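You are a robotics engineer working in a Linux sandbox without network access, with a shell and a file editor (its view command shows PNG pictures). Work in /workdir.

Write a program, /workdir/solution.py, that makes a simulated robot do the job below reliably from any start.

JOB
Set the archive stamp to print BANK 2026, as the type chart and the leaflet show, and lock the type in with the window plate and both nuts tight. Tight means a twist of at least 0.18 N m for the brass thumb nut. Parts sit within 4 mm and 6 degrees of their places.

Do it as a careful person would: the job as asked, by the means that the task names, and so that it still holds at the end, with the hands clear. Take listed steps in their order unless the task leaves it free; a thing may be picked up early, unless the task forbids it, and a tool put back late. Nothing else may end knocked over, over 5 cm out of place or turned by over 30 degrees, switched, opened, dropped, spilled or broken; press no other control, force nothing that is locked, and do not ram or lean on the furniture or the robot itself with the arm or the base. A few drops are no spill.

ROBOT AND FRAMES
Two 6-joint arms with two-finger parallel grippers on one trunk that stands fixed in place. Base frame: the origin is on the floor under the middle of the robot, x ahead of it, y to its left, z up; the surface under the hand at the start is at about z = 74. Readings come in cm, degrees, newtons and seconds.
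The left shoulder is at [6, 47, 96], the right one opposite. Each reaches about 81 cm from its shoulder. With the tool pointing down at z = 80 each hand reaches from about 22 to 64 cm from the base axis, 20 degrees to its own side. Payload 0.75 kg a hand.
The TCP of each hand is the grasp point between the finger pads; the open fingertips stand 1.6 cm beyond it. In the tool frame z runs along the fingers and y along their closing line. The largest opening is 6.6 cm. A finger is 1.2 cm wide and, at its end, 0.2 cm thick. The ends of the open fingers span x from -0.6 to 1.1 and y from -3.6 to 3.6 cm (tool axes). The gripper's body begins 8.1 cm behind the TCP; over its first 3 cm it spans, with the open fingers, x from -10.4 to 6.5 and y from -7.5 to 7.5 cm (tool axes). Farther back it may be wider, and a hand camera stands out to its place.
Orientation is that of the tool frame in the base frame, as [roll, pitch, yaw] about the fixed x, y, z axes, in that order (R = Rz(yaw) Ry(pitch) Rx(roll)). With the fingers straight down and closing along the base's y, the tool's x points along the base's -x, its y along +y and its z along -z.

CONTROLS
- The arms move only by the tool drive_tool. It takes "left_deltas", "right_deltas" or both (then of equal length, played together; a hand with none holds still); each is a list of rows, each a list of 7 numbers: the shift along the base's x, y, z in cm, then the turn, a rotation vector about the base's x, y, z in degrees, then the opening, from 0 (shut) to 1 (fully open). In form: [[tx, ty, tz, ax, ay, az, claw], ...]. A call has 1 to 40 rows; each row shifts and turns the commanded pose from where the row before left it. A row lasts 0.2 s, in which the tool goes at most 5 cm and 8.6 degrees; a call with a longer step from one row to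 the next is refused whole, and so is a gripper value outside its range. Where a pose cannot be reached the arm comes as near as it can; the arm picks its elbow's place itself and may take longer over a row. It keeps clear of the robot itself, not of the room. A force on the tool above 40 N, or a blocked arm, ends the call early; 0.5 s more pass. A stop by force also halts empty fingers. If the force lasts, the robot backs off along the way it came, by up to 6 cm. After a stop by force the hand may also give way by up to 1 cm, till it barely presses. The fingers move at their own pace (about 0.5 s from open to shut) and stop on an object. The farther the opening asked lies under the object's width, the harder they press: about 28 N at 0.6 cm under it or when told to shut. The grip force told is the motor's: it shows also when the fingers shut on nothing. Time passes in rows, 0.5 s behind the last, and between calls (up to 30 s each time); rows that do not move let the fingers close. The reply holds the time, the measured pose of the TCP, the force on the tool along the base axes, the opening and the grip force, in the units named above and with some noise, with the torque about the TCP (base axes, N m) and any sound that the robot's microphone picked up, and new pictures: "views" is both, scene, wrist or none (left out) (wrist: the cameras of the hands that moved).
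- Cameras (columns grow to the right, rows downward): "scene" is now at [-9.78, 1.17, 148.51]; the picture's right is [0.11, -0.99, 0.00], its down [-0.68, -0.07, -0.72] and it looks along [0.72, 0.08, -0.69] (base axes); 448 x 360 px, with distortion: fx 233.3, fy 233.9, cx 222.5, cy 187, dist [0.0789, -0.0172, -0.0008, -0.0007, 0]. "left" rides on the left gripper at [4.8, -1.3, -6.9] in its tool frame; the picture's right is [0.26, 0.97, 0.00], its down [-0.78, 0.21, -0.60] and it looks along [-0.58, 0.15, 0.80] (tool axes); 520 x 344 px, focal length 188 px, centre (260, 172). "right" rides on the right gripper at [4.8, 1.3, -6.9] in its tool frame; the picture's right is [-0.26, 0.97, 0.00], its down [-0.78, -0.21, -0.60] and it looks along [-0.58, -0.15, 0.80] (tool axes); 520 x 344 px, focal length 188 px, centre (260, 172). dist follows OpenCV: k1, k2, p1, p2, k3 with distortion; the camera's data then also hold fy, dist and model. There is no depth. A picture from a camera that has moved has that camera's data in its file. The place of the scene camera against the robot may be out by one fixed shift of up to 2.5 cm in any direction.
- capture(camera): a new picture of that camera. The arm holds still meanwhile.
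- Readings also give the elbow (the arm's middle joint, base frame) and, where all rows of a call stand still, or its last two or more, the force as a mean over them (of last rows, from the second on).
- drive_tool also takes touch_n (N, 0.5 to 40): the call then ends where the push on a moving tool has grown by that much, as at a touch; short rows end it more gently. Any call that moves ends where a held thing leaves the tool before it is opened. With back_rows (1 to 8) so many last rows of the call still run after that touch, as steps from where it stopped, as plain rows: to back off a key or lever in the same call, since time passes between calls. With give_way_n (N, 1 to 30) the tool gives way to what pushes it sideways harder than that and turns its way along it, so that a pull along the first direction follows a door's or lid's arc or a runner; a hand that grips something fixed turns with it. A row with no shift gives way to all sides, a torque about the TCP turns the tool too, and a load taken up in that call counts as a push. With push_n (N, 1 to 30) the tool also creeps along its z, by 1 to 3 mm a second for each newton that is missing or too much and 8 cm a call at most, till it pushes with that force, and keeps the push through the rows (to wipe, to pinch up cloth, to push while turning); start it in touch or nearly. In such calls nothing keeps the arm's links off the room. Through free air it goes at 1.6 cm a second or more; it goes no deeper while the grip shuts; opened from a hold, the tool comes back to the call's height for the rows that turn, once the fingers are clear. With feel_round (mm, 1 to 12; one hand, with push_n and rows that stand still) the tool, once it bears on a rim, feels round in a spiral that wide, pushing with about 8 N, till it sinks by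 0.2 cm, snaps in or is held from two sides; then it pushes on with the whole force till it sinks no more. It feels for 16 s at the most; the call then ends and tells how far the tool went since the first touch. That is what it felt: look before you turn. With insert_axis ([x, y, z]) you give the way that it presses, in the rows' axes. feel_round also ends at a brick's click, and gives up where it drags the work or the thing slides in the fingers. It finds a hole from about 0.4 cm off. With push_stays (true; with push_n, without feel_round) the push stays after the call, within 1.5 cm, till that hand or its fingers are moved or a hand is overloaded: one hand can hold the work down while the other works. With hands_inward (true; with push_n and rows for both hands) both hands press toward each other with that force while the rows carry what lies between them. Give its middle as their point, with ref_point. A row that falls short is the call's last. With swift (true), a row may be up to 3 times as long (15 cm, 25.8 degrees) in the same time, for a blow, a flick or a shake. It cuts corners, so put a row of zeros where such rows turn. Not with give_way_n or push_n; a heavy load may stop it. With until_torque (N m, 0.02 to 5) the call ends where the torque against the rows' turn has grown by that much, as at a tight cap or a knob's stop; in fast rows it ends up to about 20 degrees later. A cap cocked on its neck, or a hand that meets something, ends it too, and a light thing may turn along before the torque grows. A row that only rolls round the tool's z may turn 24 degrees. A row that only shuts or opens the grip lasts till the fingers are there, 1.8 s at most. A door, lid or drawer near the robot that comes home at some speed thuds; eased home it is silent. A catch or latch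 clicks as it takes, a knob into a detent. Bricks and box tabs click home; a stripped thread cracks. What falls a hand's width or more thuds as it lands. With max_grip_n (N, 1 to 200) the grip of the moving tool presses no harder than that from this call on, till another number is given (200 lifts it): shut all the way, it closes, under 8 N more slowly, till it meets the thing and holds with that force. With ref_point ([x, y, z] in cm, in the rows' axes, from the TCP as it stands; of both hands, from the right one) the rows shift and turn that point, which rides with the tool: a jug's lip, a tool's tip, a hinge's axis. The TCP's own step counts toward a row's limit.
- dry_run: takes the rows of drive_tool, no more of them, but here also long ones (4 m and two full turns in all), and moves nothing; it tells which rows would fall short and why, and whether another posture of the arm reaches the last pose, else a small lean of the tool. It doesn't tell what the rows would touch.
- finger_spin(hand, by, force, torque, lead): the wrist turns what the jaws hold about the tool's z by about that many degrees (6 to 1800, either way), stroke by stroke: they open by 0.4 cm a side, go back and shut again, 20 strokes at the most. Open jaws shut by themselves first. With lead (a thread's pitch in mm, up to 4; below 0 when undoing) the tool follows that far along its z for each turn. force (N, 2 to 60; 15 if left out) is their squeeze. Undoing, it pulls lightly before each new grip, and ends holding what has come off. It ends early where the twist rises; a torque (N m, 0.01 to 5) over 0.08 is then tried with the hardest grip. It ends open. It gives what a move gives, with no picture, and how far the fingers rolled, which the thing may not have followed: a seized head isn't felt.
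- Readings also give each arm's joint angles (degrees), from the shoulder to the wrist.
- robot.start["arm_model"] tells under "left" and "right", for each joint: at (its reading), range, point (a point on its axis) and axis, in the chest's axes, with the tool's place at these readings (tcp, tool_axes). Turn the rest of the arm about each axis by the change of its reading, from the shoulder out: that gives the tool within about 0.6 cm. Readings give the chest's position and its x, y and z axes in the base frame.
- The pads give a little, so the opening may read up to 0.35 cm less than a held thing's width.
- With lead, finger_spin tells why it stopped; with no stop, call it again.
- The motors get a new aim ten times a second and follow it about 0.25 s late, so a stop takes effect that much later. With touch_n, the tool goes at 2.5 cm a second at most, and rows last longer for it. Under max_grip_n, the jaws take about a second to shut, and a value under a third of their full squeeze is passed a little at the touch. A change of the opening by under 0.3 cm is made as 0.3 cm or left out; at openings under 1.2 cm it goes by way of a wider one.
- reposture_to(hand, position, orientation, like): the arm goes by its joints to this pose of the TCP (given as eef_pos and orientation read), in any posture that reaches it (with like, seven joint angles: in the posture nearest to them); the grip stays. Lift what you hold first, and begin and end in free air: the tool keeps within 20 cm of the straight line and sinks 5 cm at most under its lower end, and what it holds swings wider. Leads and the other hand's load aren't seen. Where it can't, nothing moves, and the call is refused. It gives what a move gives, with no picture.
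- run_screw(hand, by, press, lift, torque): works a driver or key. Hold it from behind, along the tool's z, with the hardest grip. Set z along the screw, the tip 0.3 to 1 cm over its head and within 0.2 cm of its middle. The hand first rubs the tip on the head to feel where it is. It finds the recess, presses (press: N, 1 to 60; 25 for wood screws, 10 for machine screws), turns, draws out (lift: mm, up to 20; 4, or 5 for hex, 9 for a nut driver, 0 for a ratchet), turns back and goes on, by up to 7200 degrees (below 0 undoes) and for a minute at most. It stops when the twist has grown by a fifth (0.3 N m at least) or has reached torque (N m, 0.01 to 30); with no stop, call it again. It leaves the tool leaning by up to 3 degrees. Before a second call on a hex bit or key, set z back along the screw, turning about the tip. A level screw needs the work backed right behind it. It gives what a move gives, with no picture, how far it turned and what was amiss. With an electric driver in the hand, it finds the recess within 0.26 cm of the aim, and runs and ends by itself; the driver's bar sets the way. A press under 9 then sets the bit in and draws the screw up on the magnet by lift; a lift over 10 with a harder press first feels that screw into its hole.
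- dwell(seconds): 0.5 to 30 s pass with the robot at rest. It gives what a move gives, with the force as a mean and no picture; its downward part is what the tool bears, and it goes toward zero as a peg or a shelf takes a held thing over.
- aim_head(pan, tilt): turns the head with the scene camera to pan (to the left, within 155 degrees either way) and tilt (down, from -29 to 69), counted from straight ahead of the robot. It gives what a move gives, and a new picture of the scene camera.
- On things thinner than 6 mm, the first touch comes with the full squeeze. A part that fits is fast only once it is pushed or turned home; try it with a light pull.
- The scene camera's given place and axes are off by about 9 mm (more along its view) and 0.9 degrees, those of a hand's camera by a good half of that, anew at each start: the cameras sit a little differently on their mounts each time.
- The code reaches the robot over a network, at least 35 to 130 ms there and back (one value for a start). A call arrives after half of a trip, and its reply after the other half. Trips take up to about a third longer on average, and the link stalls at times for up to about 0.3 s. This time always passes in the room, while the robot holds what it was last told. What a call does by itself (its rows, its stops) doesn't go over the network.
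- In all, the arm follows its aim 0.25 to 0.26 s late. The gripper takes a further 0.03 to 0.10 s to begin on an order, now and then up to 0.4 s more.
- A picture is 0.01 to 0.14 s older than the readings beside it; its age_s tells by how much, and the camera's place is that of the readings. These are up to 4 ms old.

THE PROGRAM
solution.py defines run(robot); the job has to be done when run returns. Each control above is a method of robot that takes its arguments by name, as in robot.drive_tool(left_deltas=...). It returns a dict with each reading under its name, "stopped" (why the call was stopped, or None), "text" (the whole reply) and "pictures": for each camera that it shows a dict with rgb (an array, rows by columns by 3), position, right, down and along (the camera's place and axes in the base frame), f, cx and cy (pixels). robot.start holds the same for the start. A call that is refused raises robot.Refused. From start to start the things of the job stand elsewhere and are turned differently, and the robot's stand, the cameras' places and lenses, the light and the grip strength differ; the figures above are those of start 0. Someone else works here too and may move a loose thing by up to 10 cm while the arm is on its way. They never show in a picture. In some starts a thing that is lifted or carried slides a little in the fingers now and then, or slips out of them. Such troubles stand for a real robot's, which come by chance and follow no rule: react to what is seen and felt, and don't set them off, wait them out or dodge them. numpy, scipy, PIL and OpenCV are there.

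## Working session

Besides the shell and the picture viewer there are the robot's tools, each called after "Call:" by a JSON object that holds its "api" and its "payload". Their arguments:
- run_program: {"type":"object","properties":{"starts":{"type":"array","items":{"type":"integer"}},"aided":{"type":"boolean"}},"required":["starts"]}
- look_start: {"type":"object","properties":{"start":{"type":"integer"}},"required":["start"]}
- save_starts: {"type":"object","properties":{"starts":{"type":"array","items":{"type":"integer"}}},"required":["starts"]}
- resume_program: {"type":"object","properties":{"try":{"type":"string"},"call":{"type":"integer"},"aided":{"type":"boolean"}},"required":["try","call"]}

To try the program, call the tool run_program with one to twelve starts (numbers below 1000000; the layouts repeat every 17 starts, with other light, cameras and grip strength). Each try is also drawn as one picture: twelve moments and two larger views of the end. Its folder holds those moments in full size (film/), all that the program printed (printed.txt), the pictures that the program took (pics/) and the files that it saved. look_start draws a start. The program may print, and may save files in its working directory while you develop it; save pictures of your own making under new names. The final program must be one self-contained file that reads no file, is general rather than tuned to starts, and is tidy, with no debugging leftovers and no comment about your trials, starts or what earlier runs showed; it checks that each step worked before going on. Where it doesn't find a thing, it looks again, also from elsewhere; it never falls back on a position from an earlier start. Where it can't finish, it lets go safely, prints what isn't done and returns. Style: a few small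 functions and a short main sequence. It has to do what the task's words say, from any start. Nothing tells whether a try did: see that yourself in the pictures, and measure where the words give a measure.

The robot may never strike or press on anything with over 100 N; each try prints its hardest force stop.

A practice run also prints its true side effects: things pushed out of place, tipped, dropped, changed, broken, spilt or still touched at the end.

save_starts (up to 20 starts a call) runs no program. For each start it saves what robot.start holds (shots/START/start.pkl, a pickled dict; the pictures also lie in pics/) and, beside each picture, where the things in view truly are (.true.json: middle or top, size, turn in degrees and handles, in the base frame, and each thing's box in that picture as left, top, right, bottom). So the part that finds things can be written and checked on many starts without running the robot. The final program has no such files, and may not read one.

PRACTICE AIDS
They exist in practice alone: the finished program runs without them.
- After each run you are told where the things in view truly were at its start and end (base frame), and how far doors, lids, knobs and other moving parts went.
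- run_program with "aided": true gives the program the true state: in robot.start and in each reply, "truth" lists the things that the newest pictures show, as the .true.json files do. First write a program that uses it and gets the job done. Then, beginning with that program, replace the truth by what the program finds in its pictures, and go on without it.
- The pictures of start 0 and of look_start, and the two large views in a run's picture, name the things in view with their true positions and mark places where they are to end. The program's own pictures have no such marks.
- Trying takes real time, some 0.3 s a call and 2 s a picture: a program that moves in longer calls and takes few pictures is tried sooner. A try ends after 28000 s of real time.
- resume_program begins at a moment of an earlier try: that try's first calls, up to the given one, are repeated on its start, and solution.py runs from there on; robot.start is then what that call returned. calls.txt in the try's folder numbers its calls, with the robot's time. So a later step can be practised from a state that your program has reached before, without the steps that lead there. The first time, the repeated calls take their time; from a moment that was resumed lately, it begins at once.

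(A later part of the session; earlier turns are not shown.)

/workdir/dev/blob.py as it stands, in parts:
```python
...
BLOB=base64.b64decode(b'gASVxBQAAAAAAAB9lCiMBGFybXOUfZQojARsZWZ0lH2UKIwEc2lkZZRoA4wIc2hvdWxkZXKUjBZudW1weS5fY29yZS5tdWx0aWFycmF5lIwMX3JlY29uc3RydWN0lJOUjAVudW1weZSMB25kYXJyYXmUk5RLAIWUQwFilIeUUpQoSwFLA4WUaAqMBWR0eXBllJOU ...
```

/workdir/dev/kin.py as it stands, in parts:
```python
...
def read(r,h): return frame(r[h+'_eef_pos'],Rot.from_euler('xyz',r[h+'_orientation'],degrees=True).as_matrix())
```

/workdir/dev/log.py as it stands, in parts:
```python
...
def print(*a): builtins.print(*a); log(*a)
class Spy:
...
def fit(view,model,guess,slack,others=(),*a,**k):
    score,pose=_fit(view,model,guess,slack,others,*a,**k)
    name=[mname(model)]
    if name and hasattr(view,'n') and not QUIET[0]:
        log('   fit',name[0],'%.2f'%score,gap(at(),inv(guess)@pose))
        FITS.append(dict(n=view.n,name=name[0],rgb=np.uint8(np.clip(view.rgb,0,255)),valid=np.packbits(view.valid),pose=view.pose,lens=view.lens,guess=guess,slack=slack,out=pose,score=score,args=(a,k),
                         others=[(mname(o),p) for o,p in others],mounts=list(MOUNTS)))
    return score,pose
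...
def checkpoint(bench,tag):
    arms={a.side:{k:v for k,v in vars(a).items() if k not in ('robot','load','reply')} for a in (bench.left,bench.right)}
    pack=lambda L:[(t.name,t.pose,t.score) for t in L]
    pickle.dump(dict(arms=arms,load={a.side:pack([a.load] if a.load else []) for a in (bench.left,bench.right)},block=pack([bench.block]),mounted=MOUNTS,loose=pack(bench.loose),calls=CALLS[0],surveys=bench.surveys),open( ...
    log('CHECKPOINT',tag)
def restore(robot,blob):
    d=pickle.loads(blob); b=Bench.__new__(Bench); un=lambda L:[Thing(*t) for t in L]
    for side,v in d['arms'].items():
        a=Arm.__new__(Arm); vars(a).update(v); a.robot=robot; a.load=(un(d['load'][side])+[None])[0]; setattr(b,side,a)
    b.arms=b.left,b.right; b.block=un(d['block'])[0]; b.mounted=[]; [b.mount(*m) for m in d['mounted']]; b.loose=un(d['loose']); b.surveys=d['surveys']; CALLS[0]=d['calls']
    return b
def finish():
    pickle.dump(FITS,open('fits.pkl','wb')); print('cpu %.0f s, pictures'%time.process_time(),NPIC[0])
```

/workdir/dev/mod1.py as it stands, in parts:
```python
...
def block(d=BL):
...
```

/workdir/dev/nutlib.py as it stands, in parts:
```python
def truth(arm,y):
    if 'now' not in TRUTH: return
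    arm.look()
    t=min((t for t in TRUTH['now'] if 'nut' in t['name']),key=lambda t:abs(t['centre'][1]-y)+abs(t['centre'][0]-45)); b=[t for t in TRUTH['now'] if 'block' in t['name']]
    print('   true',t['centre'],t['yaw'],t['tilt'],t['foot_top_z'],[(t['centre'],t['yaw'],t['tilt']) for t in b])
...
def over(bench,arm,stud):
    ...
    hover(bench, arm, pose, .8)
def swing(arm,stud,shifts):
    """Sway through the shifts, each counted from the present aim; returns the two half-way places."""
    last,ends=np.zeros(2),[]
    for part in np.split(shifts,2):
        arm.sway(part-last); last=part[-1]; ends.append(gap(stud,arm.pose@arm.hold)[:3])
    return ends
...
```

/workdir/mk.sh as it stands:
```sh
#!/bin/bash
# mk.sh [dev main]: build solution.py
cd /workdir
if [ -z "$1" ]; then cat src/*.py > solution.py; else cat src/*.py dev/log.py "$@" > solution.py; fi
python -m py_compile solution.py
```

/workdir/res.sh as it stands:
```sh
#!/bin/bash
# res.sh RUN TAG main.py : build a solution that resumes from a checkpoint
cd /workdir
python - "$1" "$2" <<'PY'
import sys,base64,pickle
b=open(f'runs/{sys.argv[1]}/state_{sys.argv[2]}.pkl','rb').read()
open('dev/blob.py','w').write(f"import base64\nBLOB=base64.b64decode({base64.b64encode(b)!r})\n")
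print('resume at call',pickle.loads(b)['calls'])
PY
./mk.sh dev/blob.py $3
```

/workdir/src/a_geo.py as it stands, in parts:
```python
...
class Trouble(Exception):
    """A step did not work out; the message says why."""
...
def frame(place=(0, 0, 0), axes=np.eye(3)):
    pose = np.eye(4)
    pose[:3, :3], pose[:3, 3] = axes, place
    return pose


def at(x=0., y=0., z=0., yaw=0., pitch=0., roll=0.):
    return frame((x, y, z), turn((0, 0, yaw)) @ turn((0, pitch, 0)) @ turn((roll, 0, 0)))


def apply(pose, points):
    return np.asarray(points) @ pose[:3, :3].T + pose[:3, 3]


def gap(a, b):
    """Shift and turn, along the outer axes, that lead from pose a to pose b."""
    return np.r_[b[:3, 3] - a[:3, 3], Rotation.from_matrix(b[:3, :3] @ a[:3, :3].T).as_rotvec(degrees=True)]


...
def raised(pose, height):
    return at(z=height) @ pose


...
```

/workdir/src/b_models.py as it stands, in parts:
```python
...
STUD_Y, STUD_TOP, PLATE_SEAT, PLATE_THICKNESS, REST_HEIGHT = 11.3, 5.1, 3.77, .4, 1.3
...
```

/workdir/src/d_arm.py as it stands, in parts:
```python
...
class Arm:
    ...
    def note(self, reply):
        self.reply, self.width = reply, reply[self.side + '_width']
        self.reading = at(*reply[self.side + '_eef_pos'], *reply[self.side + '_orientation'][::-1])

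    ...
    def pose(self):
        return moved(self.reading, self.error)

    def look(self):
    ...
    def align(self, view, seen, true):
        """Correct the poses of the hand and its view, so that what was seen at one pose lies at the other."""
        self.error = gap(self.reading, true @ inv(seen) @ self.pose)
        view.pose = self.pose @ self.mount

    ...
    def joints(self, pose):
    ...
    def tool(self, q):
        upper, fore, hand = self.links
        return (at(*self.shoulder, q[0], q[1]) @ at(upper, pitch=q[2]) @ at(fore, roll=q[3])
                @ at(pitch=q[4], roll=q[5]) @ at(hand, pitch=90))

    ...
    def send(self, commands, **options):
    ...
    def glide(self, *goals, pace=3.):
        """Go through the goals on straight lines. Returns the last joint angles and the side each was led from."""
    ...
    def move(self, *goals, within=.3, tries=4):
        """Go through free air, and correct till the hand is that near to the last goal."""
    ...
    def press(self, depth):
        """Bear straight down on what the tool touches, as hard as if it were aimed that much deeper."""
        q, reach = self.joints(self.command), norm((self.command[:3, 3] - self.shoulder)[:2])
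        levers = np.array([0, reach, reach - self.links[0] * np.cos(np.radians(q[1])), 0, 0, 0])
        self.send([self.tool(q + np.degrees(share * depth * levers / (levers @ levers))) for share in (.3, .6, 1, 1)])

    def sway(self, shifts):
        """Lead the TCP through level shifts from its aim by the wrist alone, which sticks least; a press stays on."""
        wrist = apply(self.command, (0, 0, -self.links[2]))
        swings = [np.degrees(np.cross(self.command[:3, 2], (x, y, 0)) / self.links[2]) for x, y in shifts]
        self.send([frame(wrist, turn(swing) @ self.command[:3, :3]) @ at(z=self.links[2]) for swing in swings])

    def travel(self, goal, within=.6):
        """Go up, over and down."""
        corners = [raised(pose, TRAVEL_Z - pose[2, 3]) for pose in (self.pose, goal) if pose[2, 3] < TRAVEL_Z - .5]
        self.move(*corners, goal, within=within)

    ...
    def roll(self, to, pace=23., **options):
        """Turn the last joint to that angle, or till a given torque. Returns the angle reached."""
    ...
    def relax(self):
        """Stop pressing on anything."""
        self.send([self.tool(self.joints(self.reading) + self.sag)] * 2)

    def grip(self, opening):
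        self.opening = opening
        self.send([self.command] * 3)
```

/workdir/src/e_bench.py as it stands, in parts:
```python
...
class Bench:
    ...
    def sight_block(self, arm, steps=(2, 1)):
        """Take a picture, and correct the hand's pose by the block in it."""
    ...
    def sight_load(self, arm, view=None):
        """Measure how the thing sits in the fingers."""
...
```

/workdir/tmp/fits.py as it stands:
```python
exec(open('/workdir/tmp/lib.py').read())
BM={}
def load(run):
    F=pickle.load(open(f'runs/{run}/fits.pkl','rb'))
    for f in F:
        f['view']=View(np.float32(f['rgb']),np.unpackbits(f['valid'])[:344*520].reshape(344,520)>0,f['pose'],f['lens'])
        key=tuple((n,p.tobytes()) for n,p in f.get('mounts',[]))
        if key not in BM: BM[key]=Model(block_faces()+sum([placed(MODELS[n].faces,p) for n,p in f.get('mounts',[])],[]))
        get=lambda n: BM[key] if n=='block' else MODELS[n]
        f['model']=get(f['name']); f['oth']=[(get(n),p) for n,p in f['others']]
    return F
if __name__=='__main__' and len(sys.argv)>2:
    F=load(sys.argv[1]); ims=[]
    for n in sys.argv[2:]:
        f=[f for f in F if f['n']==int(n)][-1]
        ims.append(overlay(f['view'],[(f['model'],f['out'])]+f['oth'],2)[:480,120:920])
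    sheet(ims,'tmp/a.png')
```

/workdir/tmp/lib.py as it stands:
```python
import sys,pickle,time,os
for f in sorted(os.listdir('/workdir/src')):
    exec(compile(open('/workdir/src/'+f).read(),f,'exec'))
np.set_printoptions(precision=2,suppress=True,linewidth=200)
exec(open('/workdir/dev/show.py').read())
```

Call:
{"api": "resume_program", "payload": {"try": "032_start1", "call": 345, "aided": true}}

```text
start 1: the program ran to its end; ended at 801 s after 204 calls; force stops 0; side effects: stamp nut is still touched; picture: runs/033_start1/film.png
truly, at the start (base frame, cm): letter b type middle [47.7, 35.8, 75.3], turned -91.0 degrees; letter a type middle [33.2, -3.8, 75.3], turned -100.0 degrees; letter n type middle [48.7, 46.7, 75.3], turned -67.0 degrees; letter k type middle [56.9, -23.4, 75.3], turned -55.0 degrees; type spacer middle [44.8, 31.9, 75.0], turned -102.0 degrees; figure two type middle [55.4, -3.1, 75.3], turned -77.0 degrees; figure nought type middle [37.2, 25.3, 75.3], turned -75.0 degrees; figure two type middle [42.4, 47.1, 75.3], turned -81.0 degrees; figure six type middle [41.2, -12.6, 75.3], turned -79.0 degrees; window plate middle [56.0, 35.7, 75.5], turned -89.0 degrees; brass thumb nut middle [60.6, 1.9, 74.5], turned 121.0 degrees; brass thumb nut middle [57.7, -12.1, 74.5], turned 94.0 degrees; figure five type middle [43.0, 36.5, 75.3], turned -86.0 degrees; plate rest middle [56.0, 35.7, 74.6], turned -89.0 degrees; stamp block middle [45.0, 10.0, 76.6], turned -90.0 degrees; letter x type middle [49.0, -16.5, 75.3], turned -97.0 degrees
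truly, at the end (base frame, cm): letter b type middle [44.9, 3.3, 78.3], turned -90.0 degrees; letter a type middle [44.9, 5.2, 78.3], turned -90.0 degrees; letter n type middle [44.9, 7.1, 78.3], turned -90.0 degrees; letter k type middle [44.9, 8.9, 78.3], turned -90.0 degrees; type spacer middle [44.9, 10.3, 78.0], turned -90.0 degrees; figure two type middle [45.0, 14.8, 78.3], turned -90.0 degrees; figure nought type middle [45.0, 13.2, 78.3], turned -90.0 degrees; figure two type middle [45.0, 11.6, 78.3], turned -90.0 degrees; figure six type middle [45.0, 16.4, 78.3], turned -90.0 degrees; window plate middle [45.0, 9.9, 78.0], turned -90.0 degrees; brass thumb nut middle [44.7, -1.6, 79.7], turned 127.0 degrees; stamp block middle [44.9, 9.9, 76.6], turned -90.0 degrees; letter x type middle [49.0, -16.5, 75.3], turned -97.0 degrees; figure five type middle [43.0, 36.5, 75.3], turned -86.0 degrees; plate rest middle [56.0, 35.7, 74.6], turned -89.0 degrees; type chart middle [80.6, -9.1, 83.5], turned -64.0 degrees
ead 0.34 [-0.06 -0.06 0.39]
  r 0.18 spread 0.28 [-0.07 -0.02 0.39]
  r 0.18 spread 0.52 [-0.02 0.01 0.35]
  r 0.18 spread 0.47 [-0.06 -0.11 0.15]
  test 1.01 [0.04 -0.14 -0.08]
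found False [-0.28 0.15 -0.10] lean 0.5 2.46
   true [44.6, -1.3, 79.7] 119.0 0 [79.1, 80.2] [([44.9, 9.9, 76.6], -90.0, 0)]
above [0.12 -0.06 0.91] lean 0.3 2.46
near [0.03 -0.11 -0.09] lean 0.5 2.46
  r 0.18 spread 0.27 [0.23 0.06 -0.10]
  r 0.18 spread 0.18 [0.23 -0.05 -0.13]
  r 0.18 spread 0.14 [0.05 0.01 -0.17]
  r 0.31 spread 0.02 [-0.06 0.03 -0.48]
  r 0.44 spread 0.18 [0.02 0.04 -0.53]
  test 0.06 [0.07 0.06 -0.61]
found True [0.06 0.06 -0.63] lean 0.2 2.43
   true [45.1, -1.4, 79.3] 125.0 0 [78.8, 79.9] [([45.0, 9.9, 76.6], -90.0, 0)]
above [0.12 -0.09 0.94] lean 1.4 2.43
near [-0.10 -0.24 0.04] lean 0.8 2.43
  r 0.18 spread 0.05 [0.08 -0.35 -0.15]
  r 0.31 spread 0.30 [-0.01 -0.04 -0.17]
  r 0.44 spread 0.68 [-0.09 -0.26 -0.18]
  test 0.27 [-0.02 -0.36 -0.18]
found True [-0.17 -0.28 -0.18] lean 0.7 2.4
   true [44.9, -1.8, 79.7] 125.0 4 [79.0, 80.3] [([45.0, 9.9, 76.6], -90.0, 0)]
above [0.01 0.02 0.75] lean 3.6 2.4
near [-0.09 0.19 0.38] lean 3.6 2.4
  r 0.18 spread 0.26 [-0.21 0.21 -0.11]
  r 0.18 spread 0.14 [-0.26 0.17 -0.11]
  r 0.31 spread 0.62 [-0.01 0.14 -0.12]
  r 0.44 spread 0.50 [-0.14 0.12 -0.10]
  test 1.10 [-0.40 0.27 -0.04]
found False [-0.26 0.28 0.18] lean 3.1 2.4
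   true [44.8, -1.2, 80.0] 126.0 3 [79.3, 80.6] [([44.9, 9.9, 76.6], -90.0, 0)]
above [0.09 0.15 0.43] lean 3.4 2.4
near [-0.04 0.19 0.13] lean 4.1 2.4
  r 0.18 spread 0.35 [0.01 0.13 0.21]
  r 0.18 spread 0.42 [-0.09 0.21 0.43]
  r 0.18 spread 0.34 [-0.01 0.22 0.50]
  r 0.18 spread 0.57 [-0.08 0.14 0.37]
  r 0.18 spread 0.28 [-0.02 0.19 0.49]
  r 0.18 spread 0.35 [-0.01 0.20 0.48]
  r 0.18 spread 0.25 [-0.05 0.17 0.31]
  r 0.18 spread 0.37 [-0.14 0.00 0.32]
  r 0.18 spread 0.33 [-0.02 0.19 0.20]
  r 0.18 spread 0.31 [-0.15 0.10 0.03]
  test 1.44 [0.14 0.09 0.08]
found False [0.06 0.13 0.11] lean 4.8 2.4
   true [45.0, -1.3, 80.0] 126.0 4 [79.3, 80.7] [([44.9, 9.9, 76.6], -90.0, 0)]
above [-0.13 -0.08 0.82] lean 4.2 2.4
near [-0.16 -0.21 -0.10] lean 4.3 2.4
  r 0.18 spread 0.33 [-0.20 -0.23 -0.13]
  r 0.18 spread 0.11 [-0.18 -0.13 -0.23]
  r 0.31 spread 0.30 [-0.29 -0.10 -0.22]
  r 0.44 spread 0.20 [-0.02 -0.04 -0.28]
  test 0.71 [-0.23 -0.08 -0.24]
found False [-0.16 -0.07 -0.27] lean 4.7 2.4
   true [44.7, -1.6, 79.7] 127.0 11 [78.8, 80.5] [([44.9, 9.9, 76.6], -90.0, 0)]
cpu 3 s, pictures 12
```

```bash
cd /workdir; cut -c1-100 runs/033_start1/printed.txt | head -45
```

```text
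above [0.08 0.01 0.67] lean 0.4 2.46
near [0.02 0.03 0.55] lean 0.4 2.46
  r 0.18 spread 0.36 [-0.17 0.02 0.33]
  r 0.18 spread 0.35 [-0.10 -0.13 0.29]
  r 0.18 spread 0.36 [-0.00 0.03 0.60]
  r 0.18 spread 0.41 [-0.03 0.03 0.45]
  r 0.18 spread 0.31 [-0.11 -0.11 0.46]
  r 0.18 spread 0.35 [0.06 0.05 0.43]
  r 0.18 spread 0.34 [-0.06 -0.06 0.39]
  r 0.18 spread 0.28 [-0.07 -0.02 0.39]
  r 0.18 spread 0.52 [-0.02 0.01 0.35]
  r 0.18 spread 0.47 [-0.06 -0.11 0.15]
  test 1.01 [0.04 -0.14 -0.08]
found False [-0.28 0.15 -0.10] lean 0.5 2.46
   true [44.6, -1.3, 79.7] 119.0 0 [79.1, 80.2] [([44.9, 9.9, 76.6], -90.0, 0)]
above [0.12 -0.06 0.91] lean 0.3 2.46
near [0.03 -0.11 -0.09] lean 0.5 2.46
  r 0.18 spread 0.27 [0.23 0.06 -0.10]
  r 0.18 spread 0.18 [0.23 -0.05 -0.13]
  r 0.18 spread 0.14 [0.05 0.01 -0.17]
  r 0.31 spread 0.02 [-0.06 0.03 -0.48]
  r 0.44 spread 0.18 [0.02 0.04 -0.53]
  test 0.06 [0.07 0.06 -0.61]
found True [0.06 0.06 -0.63] lean 0.2 2.43
   true [45.1, -1.4, 79.3] 125.0 0 [78.8, 79.9] [([45.0, 9.9, 76.6], -90.0, 0)]
above [0.12 -0.09 0.94] lean 1.4 2.43
near [-0.10 -0.24 0.04] lean 0.8 2.43
  r 0.18 spread 0.05 [0.08 -0.35 -0.15]
  r 0.31 spread 0.30 [-0.01 -0.04 -0.17]
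  r 0.44 spread 0.68 [-0.09 -0.26 -0.18]
  test 0.27 [-0.02 -0.36 -0.18]
found True [-0.17 -0.28 -0.18] lean 0.7 2.4
   true [44.9, -1.8, 79.7] 125.0 4 [79.0, 80.3] [([45.0, 9.9, 76.6], -90.0, 0)]
above [0.01 0.02 0.75] lean 3.6 2.4
near [-0.09 0.19 0.38] lean 3.6 2.4
  r 0.18 spread 0.26 [-0.21 0.21 -0.11]
  r 0.18 spread 0.14 [-0.26 0.17 -0.11]
  r 0.31 spread 0.62 [-0.01 0.14 -0.12]
  r 0.44 spread 0.50 [-0.14 0.12 -0.10]
  test 1.10 [-0.40 0.27 -0.04]
found False [-0.26 0.28 0.18] lean 3.1 2.4
   true [44.8, -1.2, 80.0] 126.0 3 [79.3, 80.6] [([44.9, 9.9, 76.6], -90.0, 0)]
above [0.09 0.15 0.43] lean 3.4 2.4
near [-0.04 0.19 0.13] lean 4.1 2.4
  r 0.18 spread 0.35 [0.01 0.13 0.21]
```

```bash
cd /workdir; cat > dev/r10.py <<'EOF'
def run(robot):
    robot=Spy(robot)
    try:
        bench=restore(robot,BLOB); side=SIDE; arm=bench.right if side<0 else bench.left
        stud=bench.block.pose@at(0,side*STUD_Y,STUD_TOP)
        if not arm.load: over(bench,arm,stud); checkpoint(bench,'over')
        def place(): return (arm.pose @ arm.hold)[:3,3] - stud[:3,3]
        def tr():
            arm.look(); t=min((t for t in TRUTH['now'] if 'nut' in t['name']),key=lambda t:abs(t['centre'][1]-stud[1,3])+abs(t['centre'][0]-45)); b=[t for t in TRUTH['now'] if 'block' in t['name']][0]
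            return np.subtract(t['centre'],b['centre'])-(0,side*11.3,3.1),t['tilt']
        axes=arm.pose[:3,:3]
        goal=lambda z: frame(stud[:3,3]+(0,0,z)-axes@arm.hold[:3,3],axes)
        arm.move(goal(.7),within=.25); bench.sight_load(arm,bench.sight_block(arm))
        arm.glide(goal(0),pace=.3); arm.press(.8); print(place(),arm.sag,arm.friction)
        offs=[(0,0)]*4+[(r*np.cos(a),r*np.sin(a)) for r in (.12,.24) for a in np.radians(range(0,360,60))]+[(0,0)]*3
        for off in offs:
            if place()[2]>.2: arm.press(.5)
            shift=off-place()[:2]
            q=arm.joints(arm.command); up=np.array([0,-2*arm.friction[1]-1.3,0,0,0,0])
            arm.send([arm.tool(q+up*s) for s in (.5,1,1)]); top=place()
            arm.sway([shift]); q=arm.joints(arm.command)
            arm.send([arm.tool(q-up*s) for s in (.3,.55,.7,.8,.9,1,1)])
            print(np.array(off),'top',top,'land',place(),*tr())
    except Exception: print(traceback.format_exc())
    finish()
SIDE=-1
EOF
./res.sh 032_start1 over "dev/nutlib.py dev/r10.py"
```

```text
resume at call 345
```

Call:
{"api": "resume_program", "payload": {"try": "032_start1", "call": 345, "aided": true}}

```text
start 1: the program ran to its end; ended at 618 s after 80 calls; force stops 0; side effects: stamp nut is still touched; stamp nut does not stay where it was left; picture: runs/034_start1/film.png
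truly, at the start (base frame, cm): letter b type middle [47.7, 35.8, 75.3], turned -91.0 degrees; letter a type middle [33.2, -3.8, 75.3], turned -100.0 degrees; letter n type middle [48.7, 46.7, 75.3], turned -67.0 degrees; letter k type middle [56.9, -23.4, 75.3], turned -55.0 degrees; type spacer middle [44.8, 31.9, 75.0], turned -102.0 degrees; figure two type middle [55.4, -3.1, 75.3], turned -77.0 degrees; figure nought type middle [37.2, 25.3, 75.3], turned -75.0 degrees; figure two type middle [42.4, 47.1, 75.3], turned -81.0 degrees; figure six type middle [41.2, -12.6, 75.3], turned -79.0 degrees; window plate middle [56.0, 35.7, 75.5], turned -89.0 degrees; brass thumb nut middle [60.6, 1.9, 74.5], turned 121.0 degrees; brass thumb nut middle [57.7, -12.1, 74.5], turned 94.0 degrees; figure five type middle [43.0, 36.5, 75.3], turned -86.0 degrees; plate rest middle [56.0, 35.7, 74.6], turned -89.0 degrees; stamp block middle [45.0, 10.0, 76.6], turned -90.0 degrees; letter x type middle [49.0, -16.5, 75.3], turned -97.0 degrees
truly, at the end (base frame, cm): letter b type middle [44.9, 3.3, 78.3], turned -90.0 degrees; letter a type middle [44.9, 5.2, 78.3], turned -90.0 degrees; letter n type middle [44.9, 7.0, 78.3], turned -90.0 degrees; letter k type middle [44.9, 8.9, 78.3], turned -90.0 degrees; figure two type middle [45.0, 14.7, 78.3], turned -90.0 degrees; figure nought type middle [45.0, 13.2, 78.3], turned -90.0 degrees; figure two type middle [45.0, 11.6, 78.3], turned -90.0 degrees; figure six type middle [45.0, 16.3, 78.3], turned -90.0 degrees; window plate middle [45.0, 9.9, 78.0], turned -90.0 degrees; brass thumb nut middle [45.0, -1.4, 79.7], turned 123.0 degrees; stamp block middle [44.9, 9.9, 76.6], turned -90.0 degrees; letter x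 type middle [49.0, -16.5, 75.3], turned -97.0 degrees; figure five type middle [43.0, 36.5, 75.3], turned -86.0 degrees; plate rest middle [56.0, 35.7, 74.6], turned -89.0 degrees; type chart middle [80.6, -9.1, 83.5], turned -64.0 degrees
[-0.15 0.04 -0.13] [-0.06 -1.76 -0.38 0.10 0.00 -0.10] [0.09 1.26 0.50 0.14 0.39 0.26]
[0 0] top [-0.03 0.19 1.02] land [0.00 -0.09 -0.03] [0.00 -0.20 0.10] 1
[0 0] top [0.10 0.07 0.83] land [-0.06 -0.00 -0.07] [-0.10 -0.10 0.00] 0
[0 0] top [0.06 0.16 0.89] land [-0.05 0.01 -0.17] [0.00 -0.10 -0.10] 1
[0 0] top [0.09 0.26 0.82] land [-0.04 0.06 -0.26] [0.00 0.00 -0.10] 0
[0.12 0.00] top [0.19 0.31 1.23] land [0.17 -0.02 -0.04] [0.20 -0.10 0.10] 1
[0.06 0.10] top [0.29 0.10 0.95] land [-0.07 0.13 -0.23] [0.00 0.00 -0.10] 0
[-0.06 0.10] top [0.14 0.35 1.34] land [-0.12 0.03 -0.15] [-0.10 0.00 -0.10] 1
[-0.12 0.00] top [0.02 0.19 0.83] land [-0.17 0.08 -0.11] [-0.10 0.00 0.00] 1
[-0.06 -0.10] top [-0.03 0.16 0.79] land [-0.10 -0.16 -0.15] [-0.10 -0.20 0.00] 1
[0.06 -0.10] top [0.03 -0.01 0.84] land [0.05 0.01 -0.18] [0.10 -0.10 -0.10] 1
[0.24 0.00] top [0.15 0.12 0.62] land [0.20 -0.03 -0.17] [0.20 -0.10 0.00] 1
[0.12 0.21] top [0.40 0.13 0.93] land [0.01 0.29 -0.13] [0.00 0.20 0.00] 1
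[-0.12 0.21] top [0.23 0.50 0.96] land [-0.16 0.18 -0.13] [-0.10 0.10 0.00] 1
[-0.24 0.00] top [-0.03 0.28 0.82] land [-0.25 -0.01 -0.14] [-0.20 -0.10 0.00] 0
[-0.12 -0.21] top [-0.15 0.08 0.82] land [-0.20 -0.24 -0.14] [-0.20 -0.30 0.00] 0
[0.12 -0.21] top [-0.10 -0.12 0.63] land [0.16 -0.19 -0.15] [0.20 -0.30 0.00] 1
[0 0] top [0.31 -0.02 0.61] land [-0.14 0.05 -0.15] [-0.10 -0.10 0.00] 1
[0 0] top [0.08 0.30 0.80] land [-0.02 0.03 -0.25] [0.00 -0.10 -0.10] 1
[0 0] top [0.10 0.23 1.01] land [-0.04 0.04 -0.07] [0.10 0.00 0.00] 0
cpu 1 s, pictures 20
```

```bash
cd /workdir; python - <<'EOF'
s=open('dev/r10.py').read()
s=s.replace("offs=[(0,0)]*4+[(r*np.cos(a),r*np.sin(a)) for r in (.12,.24) for a in np.radians(range(0,360,60))]+[(0,0)]*3","offs=[(0,0)]*8+[(r*np.cos(a),r*np.sin(a)) for r in (.13,.2) for a in np.radians(range(0,360,45))]")
s=s.replace("for off in offs:","for k,off in enumerate(offs):")
s=s.replace("""            print(np.array(off),'top',top,'land',place(),*tr())
""","""            land=place(); a=np.radians(np.arange(45,721,45)); q6=arm.joints(arm.command)[5]
            if k%2: arm.sway(np.c_[np.cos(a),np.sin(a)]*np.r_[np.linspace(.1,.28,13),.2,.1,0][:,None])
            else: arm.roll(q6-50,10)
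            print('sway' if k%2 else 'roll','land',land,'->',place(),*tr())
""").replace("top=place()\n","top=place(); arm.roll(0)\n")
open('dev/r10.py','w').write(s)
EOF
./res.sh 032_start1 over "dev/nutlib.py dev/r10.py"
```

```text
resume at call 345
```

Call:
{"api": "resume_program", "payload": {"try": "032_start1", "call": 345, "aided": true}}

```text
start 1: the program ran to its end; ended at 682 s after 112 calls; force stops 0; side effects: stamp stock is still touched; picture: runs/035_start1/film.png
truly, at the start (base frame, cm): letter b type middle [47.7, 35.8, 75.3], turned -91.0 degrees; letter a type middle [33.2, -3.8, 75.3], turned -100.0 degrees; letter n type middle [48.7, 46.7, 75.3], turned -67.0 degrees; letter k type middle [56.9, -23.4, 75.3], turned -55.0 degrees; type spacer middle [44.8, 31.9, 75.0], turned -102.0 degrees; figure two type middle [55.4, -3.1, 75.3], turned -77.0 degrees; figure nought type middle [37.2, 25.3, 75.3], turned -75.0 degrees; figure two type middle [42.4, 47.1, 75.3], turned -81.0 degrees; figure six type middle [41.2, -12.6, 75.3], turned -79.0 degrees; window plate middle [56.0, 35.7, 75.5], turned -89.0 degrees; brass thumb nut middle [60.6, 1.9, 74.5], turned 121.0 degrees; brass thumb nut middle [57.7, -12.1, 74.5], turned 94.0 degrees; figure five type middle [43.0, 36.5, 75.3], turned -86.0 degrees; plate rest middle [56.0, 35.7, 74.6], turned -89.0 degrees; stamp block middle [45.0, 10.0, 76.6], turned -90.0 degrees; letter x type middle [49.0, -16.5, 75.3], turned -97.0 degrees
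truly, at the end (base frame, cm): letter b type middle [45.0, 3.5, 78.3], turned -90.0 degrees; letter a type middle [45.0, 5.3, 78.3], turned -90.0 degrees; letter n type middle [45.0, 7.2, 78.3], turned -90.0 degrees; letter k type middle [45.0, 9.1, 78.3], turned -90.0 degrees; figure two type middle [45.0, 14.9, 78.3], turned -90.0 degrees; figure nought type middle [45.0, 13.3, 78.3], turned -90.0 degrees; figure two type middle [45.0, 11.7, 78.3], turned -90.0 degrees; figure six type middle [45.0, 16.5, 78.3], turned -90.0 degrees; window plate middle [45.0, 10.0, 78.0], turned -90.0 degrees; stamp block middle [45.0, 10.1, 76.6], turned -90.0 degrees; letter x type middle [49.0, -16.5, 75.3], turned -97.0 degrees; figure five type middle [43.0, 36.5, 75.3], turned -86.0 degrees; plate rest middle [56.0, 35.7, 74.6], turned -89.0 degrees; type chart middle [80.6, -9.1, 83.5], turned -64.0 degrees
[-0.14 0.05 -0.13] [-0.06 -1.76 -0.38 0.10 0.00 -0.10] [0.09 1.26 0.50 0.14 0.39 0.26]
roll land [-0.02 -0.06 -0.16] -> [0.03 0.04 -0.11] [0.10 -0.10 0.00] 5
sway land [-0.13 -0.13 -0.12] -> [-0.15 -0.22 -0.17] [-0.10 -0.30 0.00] 1
roll land [-0.00 0.13 -0.03] -> [-0.04 0.05 -0.34] [0.00 0.00 -0.20] 4
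sway land [-0.12 0.02 -0.23] -> [-0.07 0.00 -0.48] [0.00 0.00 -0.40] 0
roll land [0.06 0.15 0.05] -> [-0.04 -0.03 -0.41] [0.00 0.00 -0.30] 4
sway land [-0.02 0.12 -0.11] -> [-0.10 0.04 -0.47] [0.00 0.00 -0.40] 0
roll land [0.09 0.11 -0.13] -> [-0.03 0.26 -0.12] [0.00 0.30 0.00] 4
sway land [-0.03 -0.08 -0.11] -> [-0.12 -0.02 -0.46] [0.00 0.00 -0.40] 0
roll land [0.29 -0.15 -0.13] -> [0.12 -0.03 -0.09] [0.20 0.00 0.00] 4
sway land [0.08 0.08 -0.11] -> [-0.13 -0.01 -0.48] [0.00 0.00 -0.40] 0
roll land [0.23 0.31 0.11] -> [-0.01 0.30 -0.14] [0.00 0.40 0.00] 4
sway land [-0.01 -0.05 -0.19] -> [-0.09 -0.02 -0.52] [0.10 0.00 -0.40] 0
roll land [-0.10 -0.06 -0.14] -> [0.05 -0.35 -0.48] [0.00 0.00 -0.30] 1
sway land [-0.32 0.22 -0.12] -> [-0.24 0.15 -0.16] [0.30 0.50 0.00] 2
roll land [-0.01 -0.10 0.11] -> [-0.02 -0.15 -0.20] [-0.20 0.40 0.00] 3
sway land [-0.09 -0.12 -0.19] -> [-0.03 -0.05 -0.19] [0.50 0.30 0.00] 2
roll land [0.16 0.05 -0.02] -> [0.14 0.08 -0.18] [0.00 0.70 0.00] 4
Traceback (most recent call last):
  File "solution.py", line 1184, in run
    if k%2: arm.sway(np.c_[np.cos(a),np.sin(a)]*np.r_[np.linspace(.1,.28,13),.2,.1,0][:,None])
            ~~~~~~~~^^^^^^^^^^^^^^^^^^^^^^^^^^^^^^^^^^^^^^^^^^^^^^^^^^^^^^^^^^^^^^^^^^^^^^^^^^
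  File "solution.py", line 632, in sway
    self.send([frame(wrist, turn(swing) @ self.command[:3, :3]) @ at(z=self.links[2]) for swing in swings])
    ~~~~~~~~~^^^^^^^^^^^^^^^^^^^^^^^^^^^^^^^^^^^^^^^^^^^^^^^^^^^^^^^^^^^^^^^^^^^^^^^^^^^^^^^^^^^^^^^^^^^^^^
  File "solution.py", line 583, in send
    raise Trouble(reason)
<run_path>.Trouble: stopped in row 15 (right hand): the held thing left the tool; the commanded pose is now the measured one

cpu 1 s, pictures 18
```

```bash
cd /workdir; python - <<'EOF'
p='src/d_arm.py'; s=open(p).read()
s=s.replace('''    def travel(''','''    def hop(self, shift):
        """Rise by the shoulder alone, and come down again that far aside to press as before."""
        rise = np.array([0, -2 * self.friction[1] - 1.3, 0, 0, 0, 0])
        self.send([self.tool(self.joints(self.command) + rise * share) for share in (.5, 1, 1)])
        self.sway([shift])
        self.send([self.tool(self.joints(self.command) - rise * share) for share in (.3, .55, .7, .8, .9, 1, 1)])

    def travel(''',1); open(p,'w').write(s)
s=open('dev/nutlib.py').read()
s=s[:s.index('def swing')]+'''
ANGLES = np.radians(np.arange(45, 721, 45))
WIGGLE = np.c_[np.cos(ANGLES), np.sin(ANGLES)] * np.r_[np.linspace(.1, .28, 13), .2, .1, 0][:, None]
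def play(arm):
    """How far the tool follows when it is led to and fro along its closing line."""
    across, places = .7 * arm.pose[:2, 1], []
    for way in (1, -2, 2, -1):
        arm.sway(np.outer((.35, .7, 1), way * across))
        places.append(arm.pose[:2, 3])
    print('  play',norm(places[1] - places[0]),norm(places[2] - places[1]))
    return norm(places[2] - places[1])
def find_hole(arm,stud):
    def place(): return gap(stud, arm.pose @ arm.hold)[:3]
    arm.glide(at(*-place()) @ arm.pose, pace=.3); arm.press(.8)
    for aim in np.array([(0,0),(0,0),(0,0),(.2,0),(-.2,0),(0,.2),(0,-.2),(0,0),(.35,0),(-.35,0)]) @ arm.pose[:2,:2].T:
        landing = place(); print('  land',aim,landing)
        if landing[2] > .25:
            arm.press(.5)
        elif norm(landing[:2] - aim) < .22:
            arm.sway(WIGGLE); print('   ->',place())
            if place()[2] < max(landing[2] - .18, -.35) and play(arm) < .4:
                return True
        arm.hop(aim - landing[:2])
LIMIT=58.7
'''
open('dev/nutlib.py','w').write(s)
EOF
cat > dev/r11.py <<'EOF'
def run(robot):
    robot=Spy(robot)
    try:
        bench=restore(robot,BLOB); side=SIDE; arm=bench.right if side<0 else bench.left
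        stud=bench.block.pose@at(0,side*STUD_Y,STUD_TOP)
        if not arm.load: over(bench,arm,stud); checkpoint(bench,'over')
        def place(): return (arm.pose @ arm.hold)[:3,3] - stud[:3,3]
        if not find_hole(arm,stud): raise Trouble('no')
        print(place()); print(arm.roll(160,12,until_torque=.15),place()); truth(arm,stud[1,3]); arm.relax(); checkpoint(bench,'on')
        arm.roll(0) if False else None
        for k in range(2):
            r=robot.finger_spin(hand=arm.side,by=1200,force=20,torque=.3,lead=1.0); arm.note(r)
            print(r['time'],place(),r['stopped'],r['text'].split('head pan')[-1][18:600],r[arm.side+'_joint angles']); truth(arm,stud[1,3])
    except Exception: print(traceback.format_exc())
    finish()
SIDE=-1
EOF
./res.sh 032_start1 over "dev/nutlib.py dev/r11.py"
```

```text
resume at call 345
```

Call:
{"api": "resume_program", "payload": {"try": "032_start1", "call": 345, "aided": true}}

```text
start 1: the program ran to its end; ended at 608 s after 14 calls; force stops 0; side effects: stamp frame is still touched; stamp nut is still touched; picture: runs/036_start1/film.png
truly, at the start (base frame, cm): letter b type middle [47.7, 35.8, 75.3], turned -91.0 degrees; letter a type middle [33.2, -3.8, 75.3], turned -100.0 degrees; letter n type middle [48.7, 46.7, 75.3], turned -67.0 degrees; letter k type middle [56.9, -23.4, 75.3], turned -55.0 degrees; type spacer middle [44.8, 31.9, 75.0], turned -102.0 degrees; figure two type middle [55.4, -3.1, 75.3], turned -77.0 degrees; figure nought type middle [37.2, 25.3, 75.3], turned -75.0 degrees; figure two type middle [42.4, 47.1, 75.3], turned -81.0 degrees; figure six type middle [41.2, -12.6, 75.3], turned -79.0 degrees; window plate middle [56.0, 35.7, 75.5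], turned -89.0 degrees; brass thumb nut middle [60.6, 1.9, 74.5], turned 121.0 degrees; brass thumb nut middle [57.7, -12.1, 74.5], turned 94.0 degrees; figure five type middle [43.0, 36.5, 75.3], turned -86.0 degrees; plate rest middle [56.0, 35.7, 74.6], turned -89.0 degrees; stamp block middle [45.0, 10.0, 76.6], turned -90.0 degrees; letter x type middle [49.0, -16.5, 75.3], turned -97.0 degrees
truly, at the end (base frame, cm): letter b type middle [45.0, 3.3, 78.3], turned -90.0 degrees; letter a type middle [45.0, 5.2, 78.3], turned -90.0 degrees; letter n type middle [45.0, 7.1, 78.3], turned -90.0 degrees; letter k type middle [45.0, 8.9, 78.3], turned -90.0 degrees; figure two type middle [45.0, 14.8, 78.3], turned -90.0 degrees; figure nought type middle [45.0, 13.2, 78.3], turned -90.0 degrees; figure two type middle [45.0, 11.6, 78.3], turned -90.0 degrees; figure six type middle [45.0, 16.4, 78.3], turned -90.0 degrees; window plate middle [45.0, 10.0, 78.0], turned -90.0 degrees; brass thumb nut middle [60.6, 1.9, 74.5], turned 121.0 degrees; brass thumb nut middle [45.0, -1.4, 79.3], turned -37.0 degrees; stamp block middle [45.0, 9.9, 76.6], turned -90.0 degrees; letter x type middle [49.0, -16.5, 75.3], turned -97.0 degrees; figure five type middle [43.0, 36.5, 75.3], turned -86.0 degrees; plate rest middle [56.0, 35.7, 74.6], turned -89.0 degrees; type chart middle [80.6, -9.1, 83.5], turned -64.0 degrees
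  land [0.00 0.00] [-0.11 0.00 -0.11]
   -> [0.00 0.09 -0.47]
  play 0.031622776601678136 0.03162277660168319
[-0.04 0.04 -0.58]
159.13175436512284 [0.01 0.16 -0.72]
   true [44.9, -1.4, 79.3] -38.0 0 [78.7, 79.9] [([44.9, 9.9, 76.6], -90.0, 0)]
582.0 [-0.09 -0.09 -1.31] the arm has no room for the strokes ]
fingers rolled: 3.0
strokes: 3
stopped: the arm has no room for the strokes [47.0, 57.5, 0.0, 46.3, 6.4, 71.2, 174.9]
   true [44.9, -1.4, 79.3] -38.0 0 [78.7, 79.8] [([44.9, 9.9, 76.6], -90.0, 0)]
607.6 [-0.18 -0.17 -1.26] the arm has no room for the strokes ]
fingers rolled: 3.0
strokes: 3
stopped: the arm has no room for the strokes [46.5, 57.3, 0.0, 46.7, 7.8, 71.1, 174.9]
   true [45.0, -1.4, 79.3] -37.0 0 [78.7, 79.8] [([45.0, 9.9, 76.6], -90.0, 0)]
cpu 0 s, pictures 3
```

```bash
cd /workdir; cat > dev/r12.py <<'EOF'
def run(robot):
    robot=Spy(robot)
    try:
        bench=restore(robot,BLOB); side=SIDE; arm=bench.right if side<0 else bench.left
        stud=bench.block.pose@at(0,side*STUD_Y,STUD_TOP)
        nut=arm.load; arm.load=None; nut.pose=raised(stud,-.35)
        def err(): return gap(arm.pose,frame(nut.pose[:3, 3] - arm.pose[:3, :3] @ (.05, 0, 1.95), arm.pose[:3, :3]))[:3]
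        for k in range(9):
            e0=err(); arm.grip(3.8); e1=err(); arm.roll(-160); e2=err()
            view = arm.look()
            score, seen = fit(view, nut.model, nut.pose, (.3, .3, .02, .3, .3, .1), [bench.block.body])
            arm.align(view, frame(seen[:3, 3]), frame(nut.pose[:3, 3]))
            print(k,'end',e0,'open',e1,'back',e2,'seen %.2f'%score,err())
            for j in range(3):
                if norm(err())<.25: break
                arm.send([at(*err())@arm.command]); arm.roll(0); arm.roll(-160); print('    dither',err())
            arm.grip(0); e3=err()
            if k==5: checkpoint(bench,'late'); LATE=nut.pose
            q=arm.roll(160,23 if k<4 else 10,until_torque=.15); print('    shut',e3,arm.width,'q %.0f'%q,arm.reply[arm.side+'_torque'][2]); nut.pose=raised(nut.pose,-(q+160)/3600)
            if q<150: break
        truth(arm,stud[1,3]); checkpoint(bench,'seat')
    except Exception: print(traceback.format_exc())
    finish()
SIDE=-1
EOF
./res.sh 036_start1 on "dev/nutlib.py dev/r12.py"
```

```text
resume at call 355
```

Call:
{"api": "resume_program", "payload": {"try": "036_start1", "call": 355, "aided": true}}

```text
start 1: the program ran to its end; ended at 600 s after 27 calls; force stops 0; side effects: none; picture: runs/037_start1/film.png
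truly, at the start (base frame, cm): letter b type middle [47.7, 35.8, 75.3], turned -91.0 degrees; letter a type middle [33.2, -3.8, 75.3], turned -100.0 degrees; letter n type middle [48.7, 46.7, 75.3], turned -67.0 degrees; letter k type middle [56.9, -23.4, 75.3], turned -55.0 degrees; type spacer middle [44.8, 31.9, 75.0], turned -102.0 degrees; figure two type middle [55.4, -3.1, 75.3], turned -77.0 degrees; figure nought type middle [37.2, 25.3, 75.3], turned -75.0 degrees; figure two type middle [42.4, 47.1, 75.3], turned -81.0 degrees; figure six type middle [41.2, -12.6, 75.3], turned -79.0 degrees; window plate middle [56.0, 35.7, 75.5], turned -89.0 degrees; brass thumb nut middle [60.6, 1.9, 74.5], turned 121.0 degrees; brass thumb nut middle [57.7, -12.1, 74.5], turned 94.0 degrees; figure five type middle [43.0, 36.5, 75.3], turned -86.0 degrees; plate rest middle [56.0, 35.7, 74.6], turned -89.0 degrees; stamp block middle [45.0, 10.0, 76.6], turned -90.0 degrees; letter x type middle [49.0, -16.5, 75.3], turned -97.0 degrees
truly, at the end (base frame, cm): letter b type middle [45.0, 3.6, 78.3], turned -90.0 degrees; letter a type middle [45.0, 5.4, 78.3], turned -90.0 degrees; letter n type middle [45.0, 7.3, 78.3], turned -90.0 degrees; letter k type middle [45.0, 9.2, 78.3], turned -90.0 degrees; figure two type middle [45.0, 15.1, 78.3], turned -90.0 degrees; figure nought type middle [45.0, 13.5, 78.3], turned -90.0 degrees; figure two type middle [45.0, 11.9, 78.3], turned -90.0 degrees; figure six type middle [45.0, 16.7, 78.3], turned -88.0 degrees; window plate middle [45.0, 10.1, 78.0], turned -90.0 degrees; brass thumb nut middle [60.6, 1.9, 74.5], turned 121.0 degrees; brass thumb nut middle [45.1, -1.2, 79.1], turned 126.0 degrees; stamp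 block middle [45.0, 10.1, 76.6], turned -90.0 degrees; letter x type middle [49.0, -16.5, 75.3], turned -97.0 degrees; figure five type middle [43.0, 36.5, 75.3], turned -86.0 degrees; plate rest middle [56.0, 35.7, 74.6], turned -89.0 degrees; type chart middle [80.6, -9.1, 83.5], turned -64.0 degrees
0 end [-0.05 -0.24 0.39] open [-0.06 -0.26 0.39] back [0.00 -0.16 0.45] seen 0.67 [-0.07 -0.14 0.41]
    dither [0.12 0.03 0.63]
    dither [-0.00 0.01 -0.08]
    shut [-0.05 0.00 -0.08] 2.4 q 159 0.04
1 end [-0.10 -0.03 -0.35] open [-0.13 -0.11 -0.76] back [-0.19 -0.06 -0.65] seen 0.72 [-0.19 -0.14 -0.69]
    dither [0.16 0.15 0.60]
    dither [-0.10 0.01 -0.50]
    dither [-0.10 -0.16 -0.34]
    shut [-0.15 -0.12 -0.33] 0.0 q 90 0.03
   true [45.1, -1.2, 79.1] 126.0 0 [78.6, 79.7] [([45.0, 10.1, 76.6], -90.0, 0)]
cpu 1 s, pictures 3
```

```bash
cd /workdir; cut -c1-220 runs/037_start1/dev.txt; python tmp/fits.py 037_start1 $(python - <<'EOF'
import pickle
print(' '.join(str(n) for n in sorted({f['n'] for f in pickle.load(open('runs/037_start1/fits.pkl','rb'))})))
EOF
)
```

```text
[356]    grip 3.8 3.81
[357]    roll -160 {} -> -158.9 Tz 0.01 w 3.81 [44.44 -1.25 80.25]
[358]    fit nut 0.67 [-0.06 0.09 0.02 -0.14 0.22 -0.00]
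[358]    error r [-0.52 0.52 -0.48 -4.14 -2.87 -2.39]
[358] 0 end [-0.05 -0.24 0.39] open [-0.06 -0.26 0.39] back [0.00 -0.16 0.45] seen 0.67 [-0.07 -0.14 0.41]
[360]    roll 0 {} -> -0.7 Tz 0.01 w 3.81 [44.29 -1.53 80.07]
[361]    roll -160 {} -> -159.2 Tz 0.0 w 3.81 [44.33 -1.44 80.06]
[361]     dither [0.12 0.03 0.63]
[363]    roll 0 {} -> -0.6 Tz 0.01 w 3.81 [44.49 -1.39 80.82]
[364]    roll -160 {} -> -159.7 Tz 0.0 w 3.81 [44.45 -1.42 80.77]
[364]     dither [-0.00 0.01 -0.08]
[365]    grip 0 2.5
[366]    roll 160 {'until_torque': 0.15} -> 159.1 Tz 0.04 w 2.4 [44.56 -1.41 80.95]
[366]     shut [-0.05 0.00 -0.08] 2.4 q 159 0.04
[367]    grip 3.8 3.81
[368]    roll -160 {} -> -159.0 Tz 0.01 w 3.81 [44.62 -1.35 81.25]
[369]    fit nut 0.72 [0.02 -0.02 0.01 -0.07 0.12 0.00]
[369]    error r [-0.54 0.54 -0.48 -4.14 -2.87 -2.39]
[369] 1 end [-0.10 -0.03 -0.35] open [-0.13 -0.11 -0.76] back [-0.19 -0.06 -0.65] seen 0.72 [-0.19 -0.14 -0.69]
[371]    roll 0 {} -> -0.7 Tz -0.02 w 3.81 [44.31 -1.63 80.11]
[372]    roll -160 {} -> -159.5 Tz -0.04 w 3.81 [44.29 -1.56 80.01]
[372]     dither [0.16 0.15 0.60]
[374]    roll 0 {} -> -0.9 Tz 0.04 w 3.81 [44.57 -1.24 81.35]
[375]    roll -160 {} -> -159.1 Tz 0.02 w 3.81 [44.54 -1.42 81.11]
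[375]     dither [-0.10 0.01 -0.50]
[377]    roll 0 {} -> -0.7 Tz -0.02 w 3.81 [44.52 -1.29 80.81]
[378]    roll -160 {} -> -159.7 Tz -0.01 w 3.81 [44.53 -1.27 80.95]
[378]     dither [-0.10 -0.16 -0.34]
[379]    grip 0 2.46
[380] drive_tool STOPPED stopped in row 12 (right hand): the held thing left the tool; the commanded pose is now the measured one ] | stopped in row 12 (right hand): the held thing left the tool; the commanded pose is no
[381]    roll 160 {'until_torque': 0.15} -> 89.9 Tz 0.03 w 0.0 [44.59 -1.22 81.33]
[381]     shut [-0.15 -0.12 -0.33] 0.0 q 90 0.03
[382]    true [45.1, -1.2, 79.1] 126.0 0 [78.6, 79.7] [([45.0, 10.1, 76.6], -90.0, 0)]
[382] CHECKPOINT seat
[382] cpu 1 s, pictures 3
```

View /workdir/runs/037_start1/film.png

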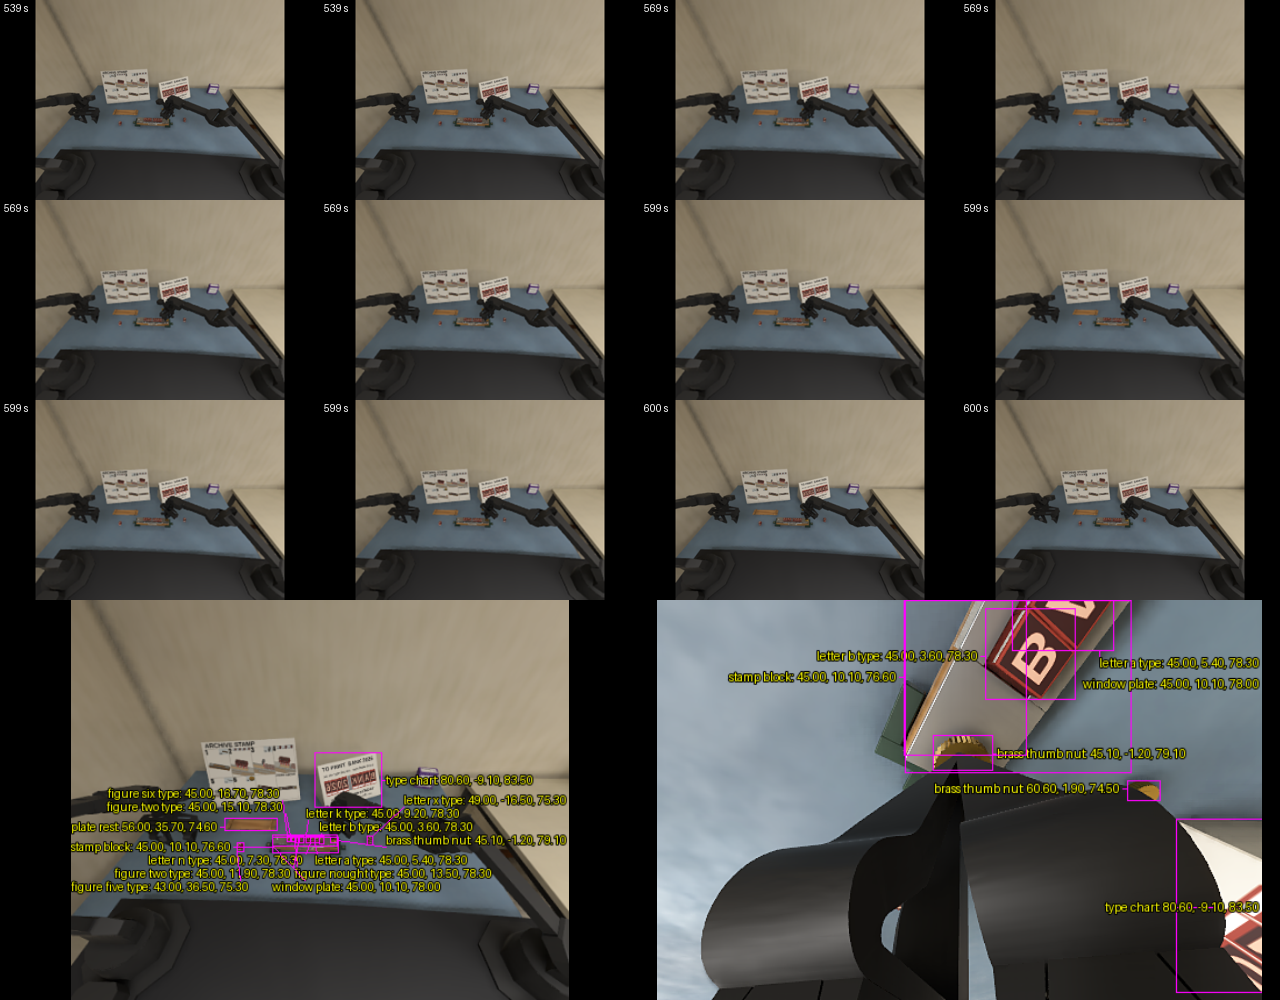

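```bash
cd /workdir; python - <<'EOF'
p='src/d_arm.py'; s=open(p).read()
s=s.replace('''    def hop(self''','''    def lift(self, height):
        """Rise or sink a little by the shoulder alone, and leave that joint free of any urge to go on."""
        angle = -np.degrees(height / norm((self.command[:3, 3] - self.shoulder)[:2]))
        q, lead = self.joints(self.command), np.array([0, np.sign(angle) * self.friction[1], 0, 0, 0, 0])
        step = np.array([0, angle, 0, 0, -angle, 0])
        self.send([self.tool(q + step * a + lead * b) for a, b in ((0, .6), (.3, 1), (.7, 1), (1, 1), (1, 1), (1, 1), (1, 0))])

    def hop(self''',1); open(p,'w').write(s)
EOF
cat > dev/r12.py <<'EOF'
def run(robot):
    robot=Spy(robot)
    try:
        bench=restore(robot,BLOB); side=SIDE; arm=bench.right if side<0 else bench.left
        stud=bench.block.pose@at(0,side*STUD_Y,STUD_TOP)
        nut=arm.load; arm.load=None; nut.pose=raised(stud,-.35)
        tips=apply(bench.block.pose,(0,side*STUD_Y,PLATE_SEAT+PLATE_THICKNESS+.3))
        def err(): return tips-apply(arm.pose,(0,0,1.6))
        for k in range(9):
            e0=err(); arm.grip(3.8); e1=err(); arm.roll(-160); e2=err()
            view = arm.look()
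            score, seen = fit(view, nut.model, nut.pose, (.3, .3, .02, .3, .3, .1), [bench.block.body])
            arm.align(view, frame(seen[:3, 3]), frame(nut.pose[:3, 3]))
            print(k,'end',e0,'open',e1,'back',e2,'seen %.2f'%score,err())
            for j in range(4):
                if abs(err()[2])>.18: arm.lift(err()[2]); print('    lift',err())
                elif norm(err()[:2])>.15: arm.sway([err()[:2]]*2); print('    sway',err())
            arm.grip(0); e3=err()
            if k==5: checkpoint(bench,'late')
            q=arm.roll(160,23 if k<4 else 10,until_torque=.15); print('    shut',e3,arm.width,'q %.0f'%q,arm.reply[arm.side+'_torque'][2]); nut.pose=raised(nut.pose,-(q+160)/3600)
            if q<150: break
        truth(arm,stud[1,3]); checkpoint(bench,'seat')
    except Exception: print(traceback.format_exc())
    finish()
SIDE=-1
EOF
./res.sh 036_start1 on "dev/nutlib.py dev/r12.py"
```

```text
resume at call 355
```

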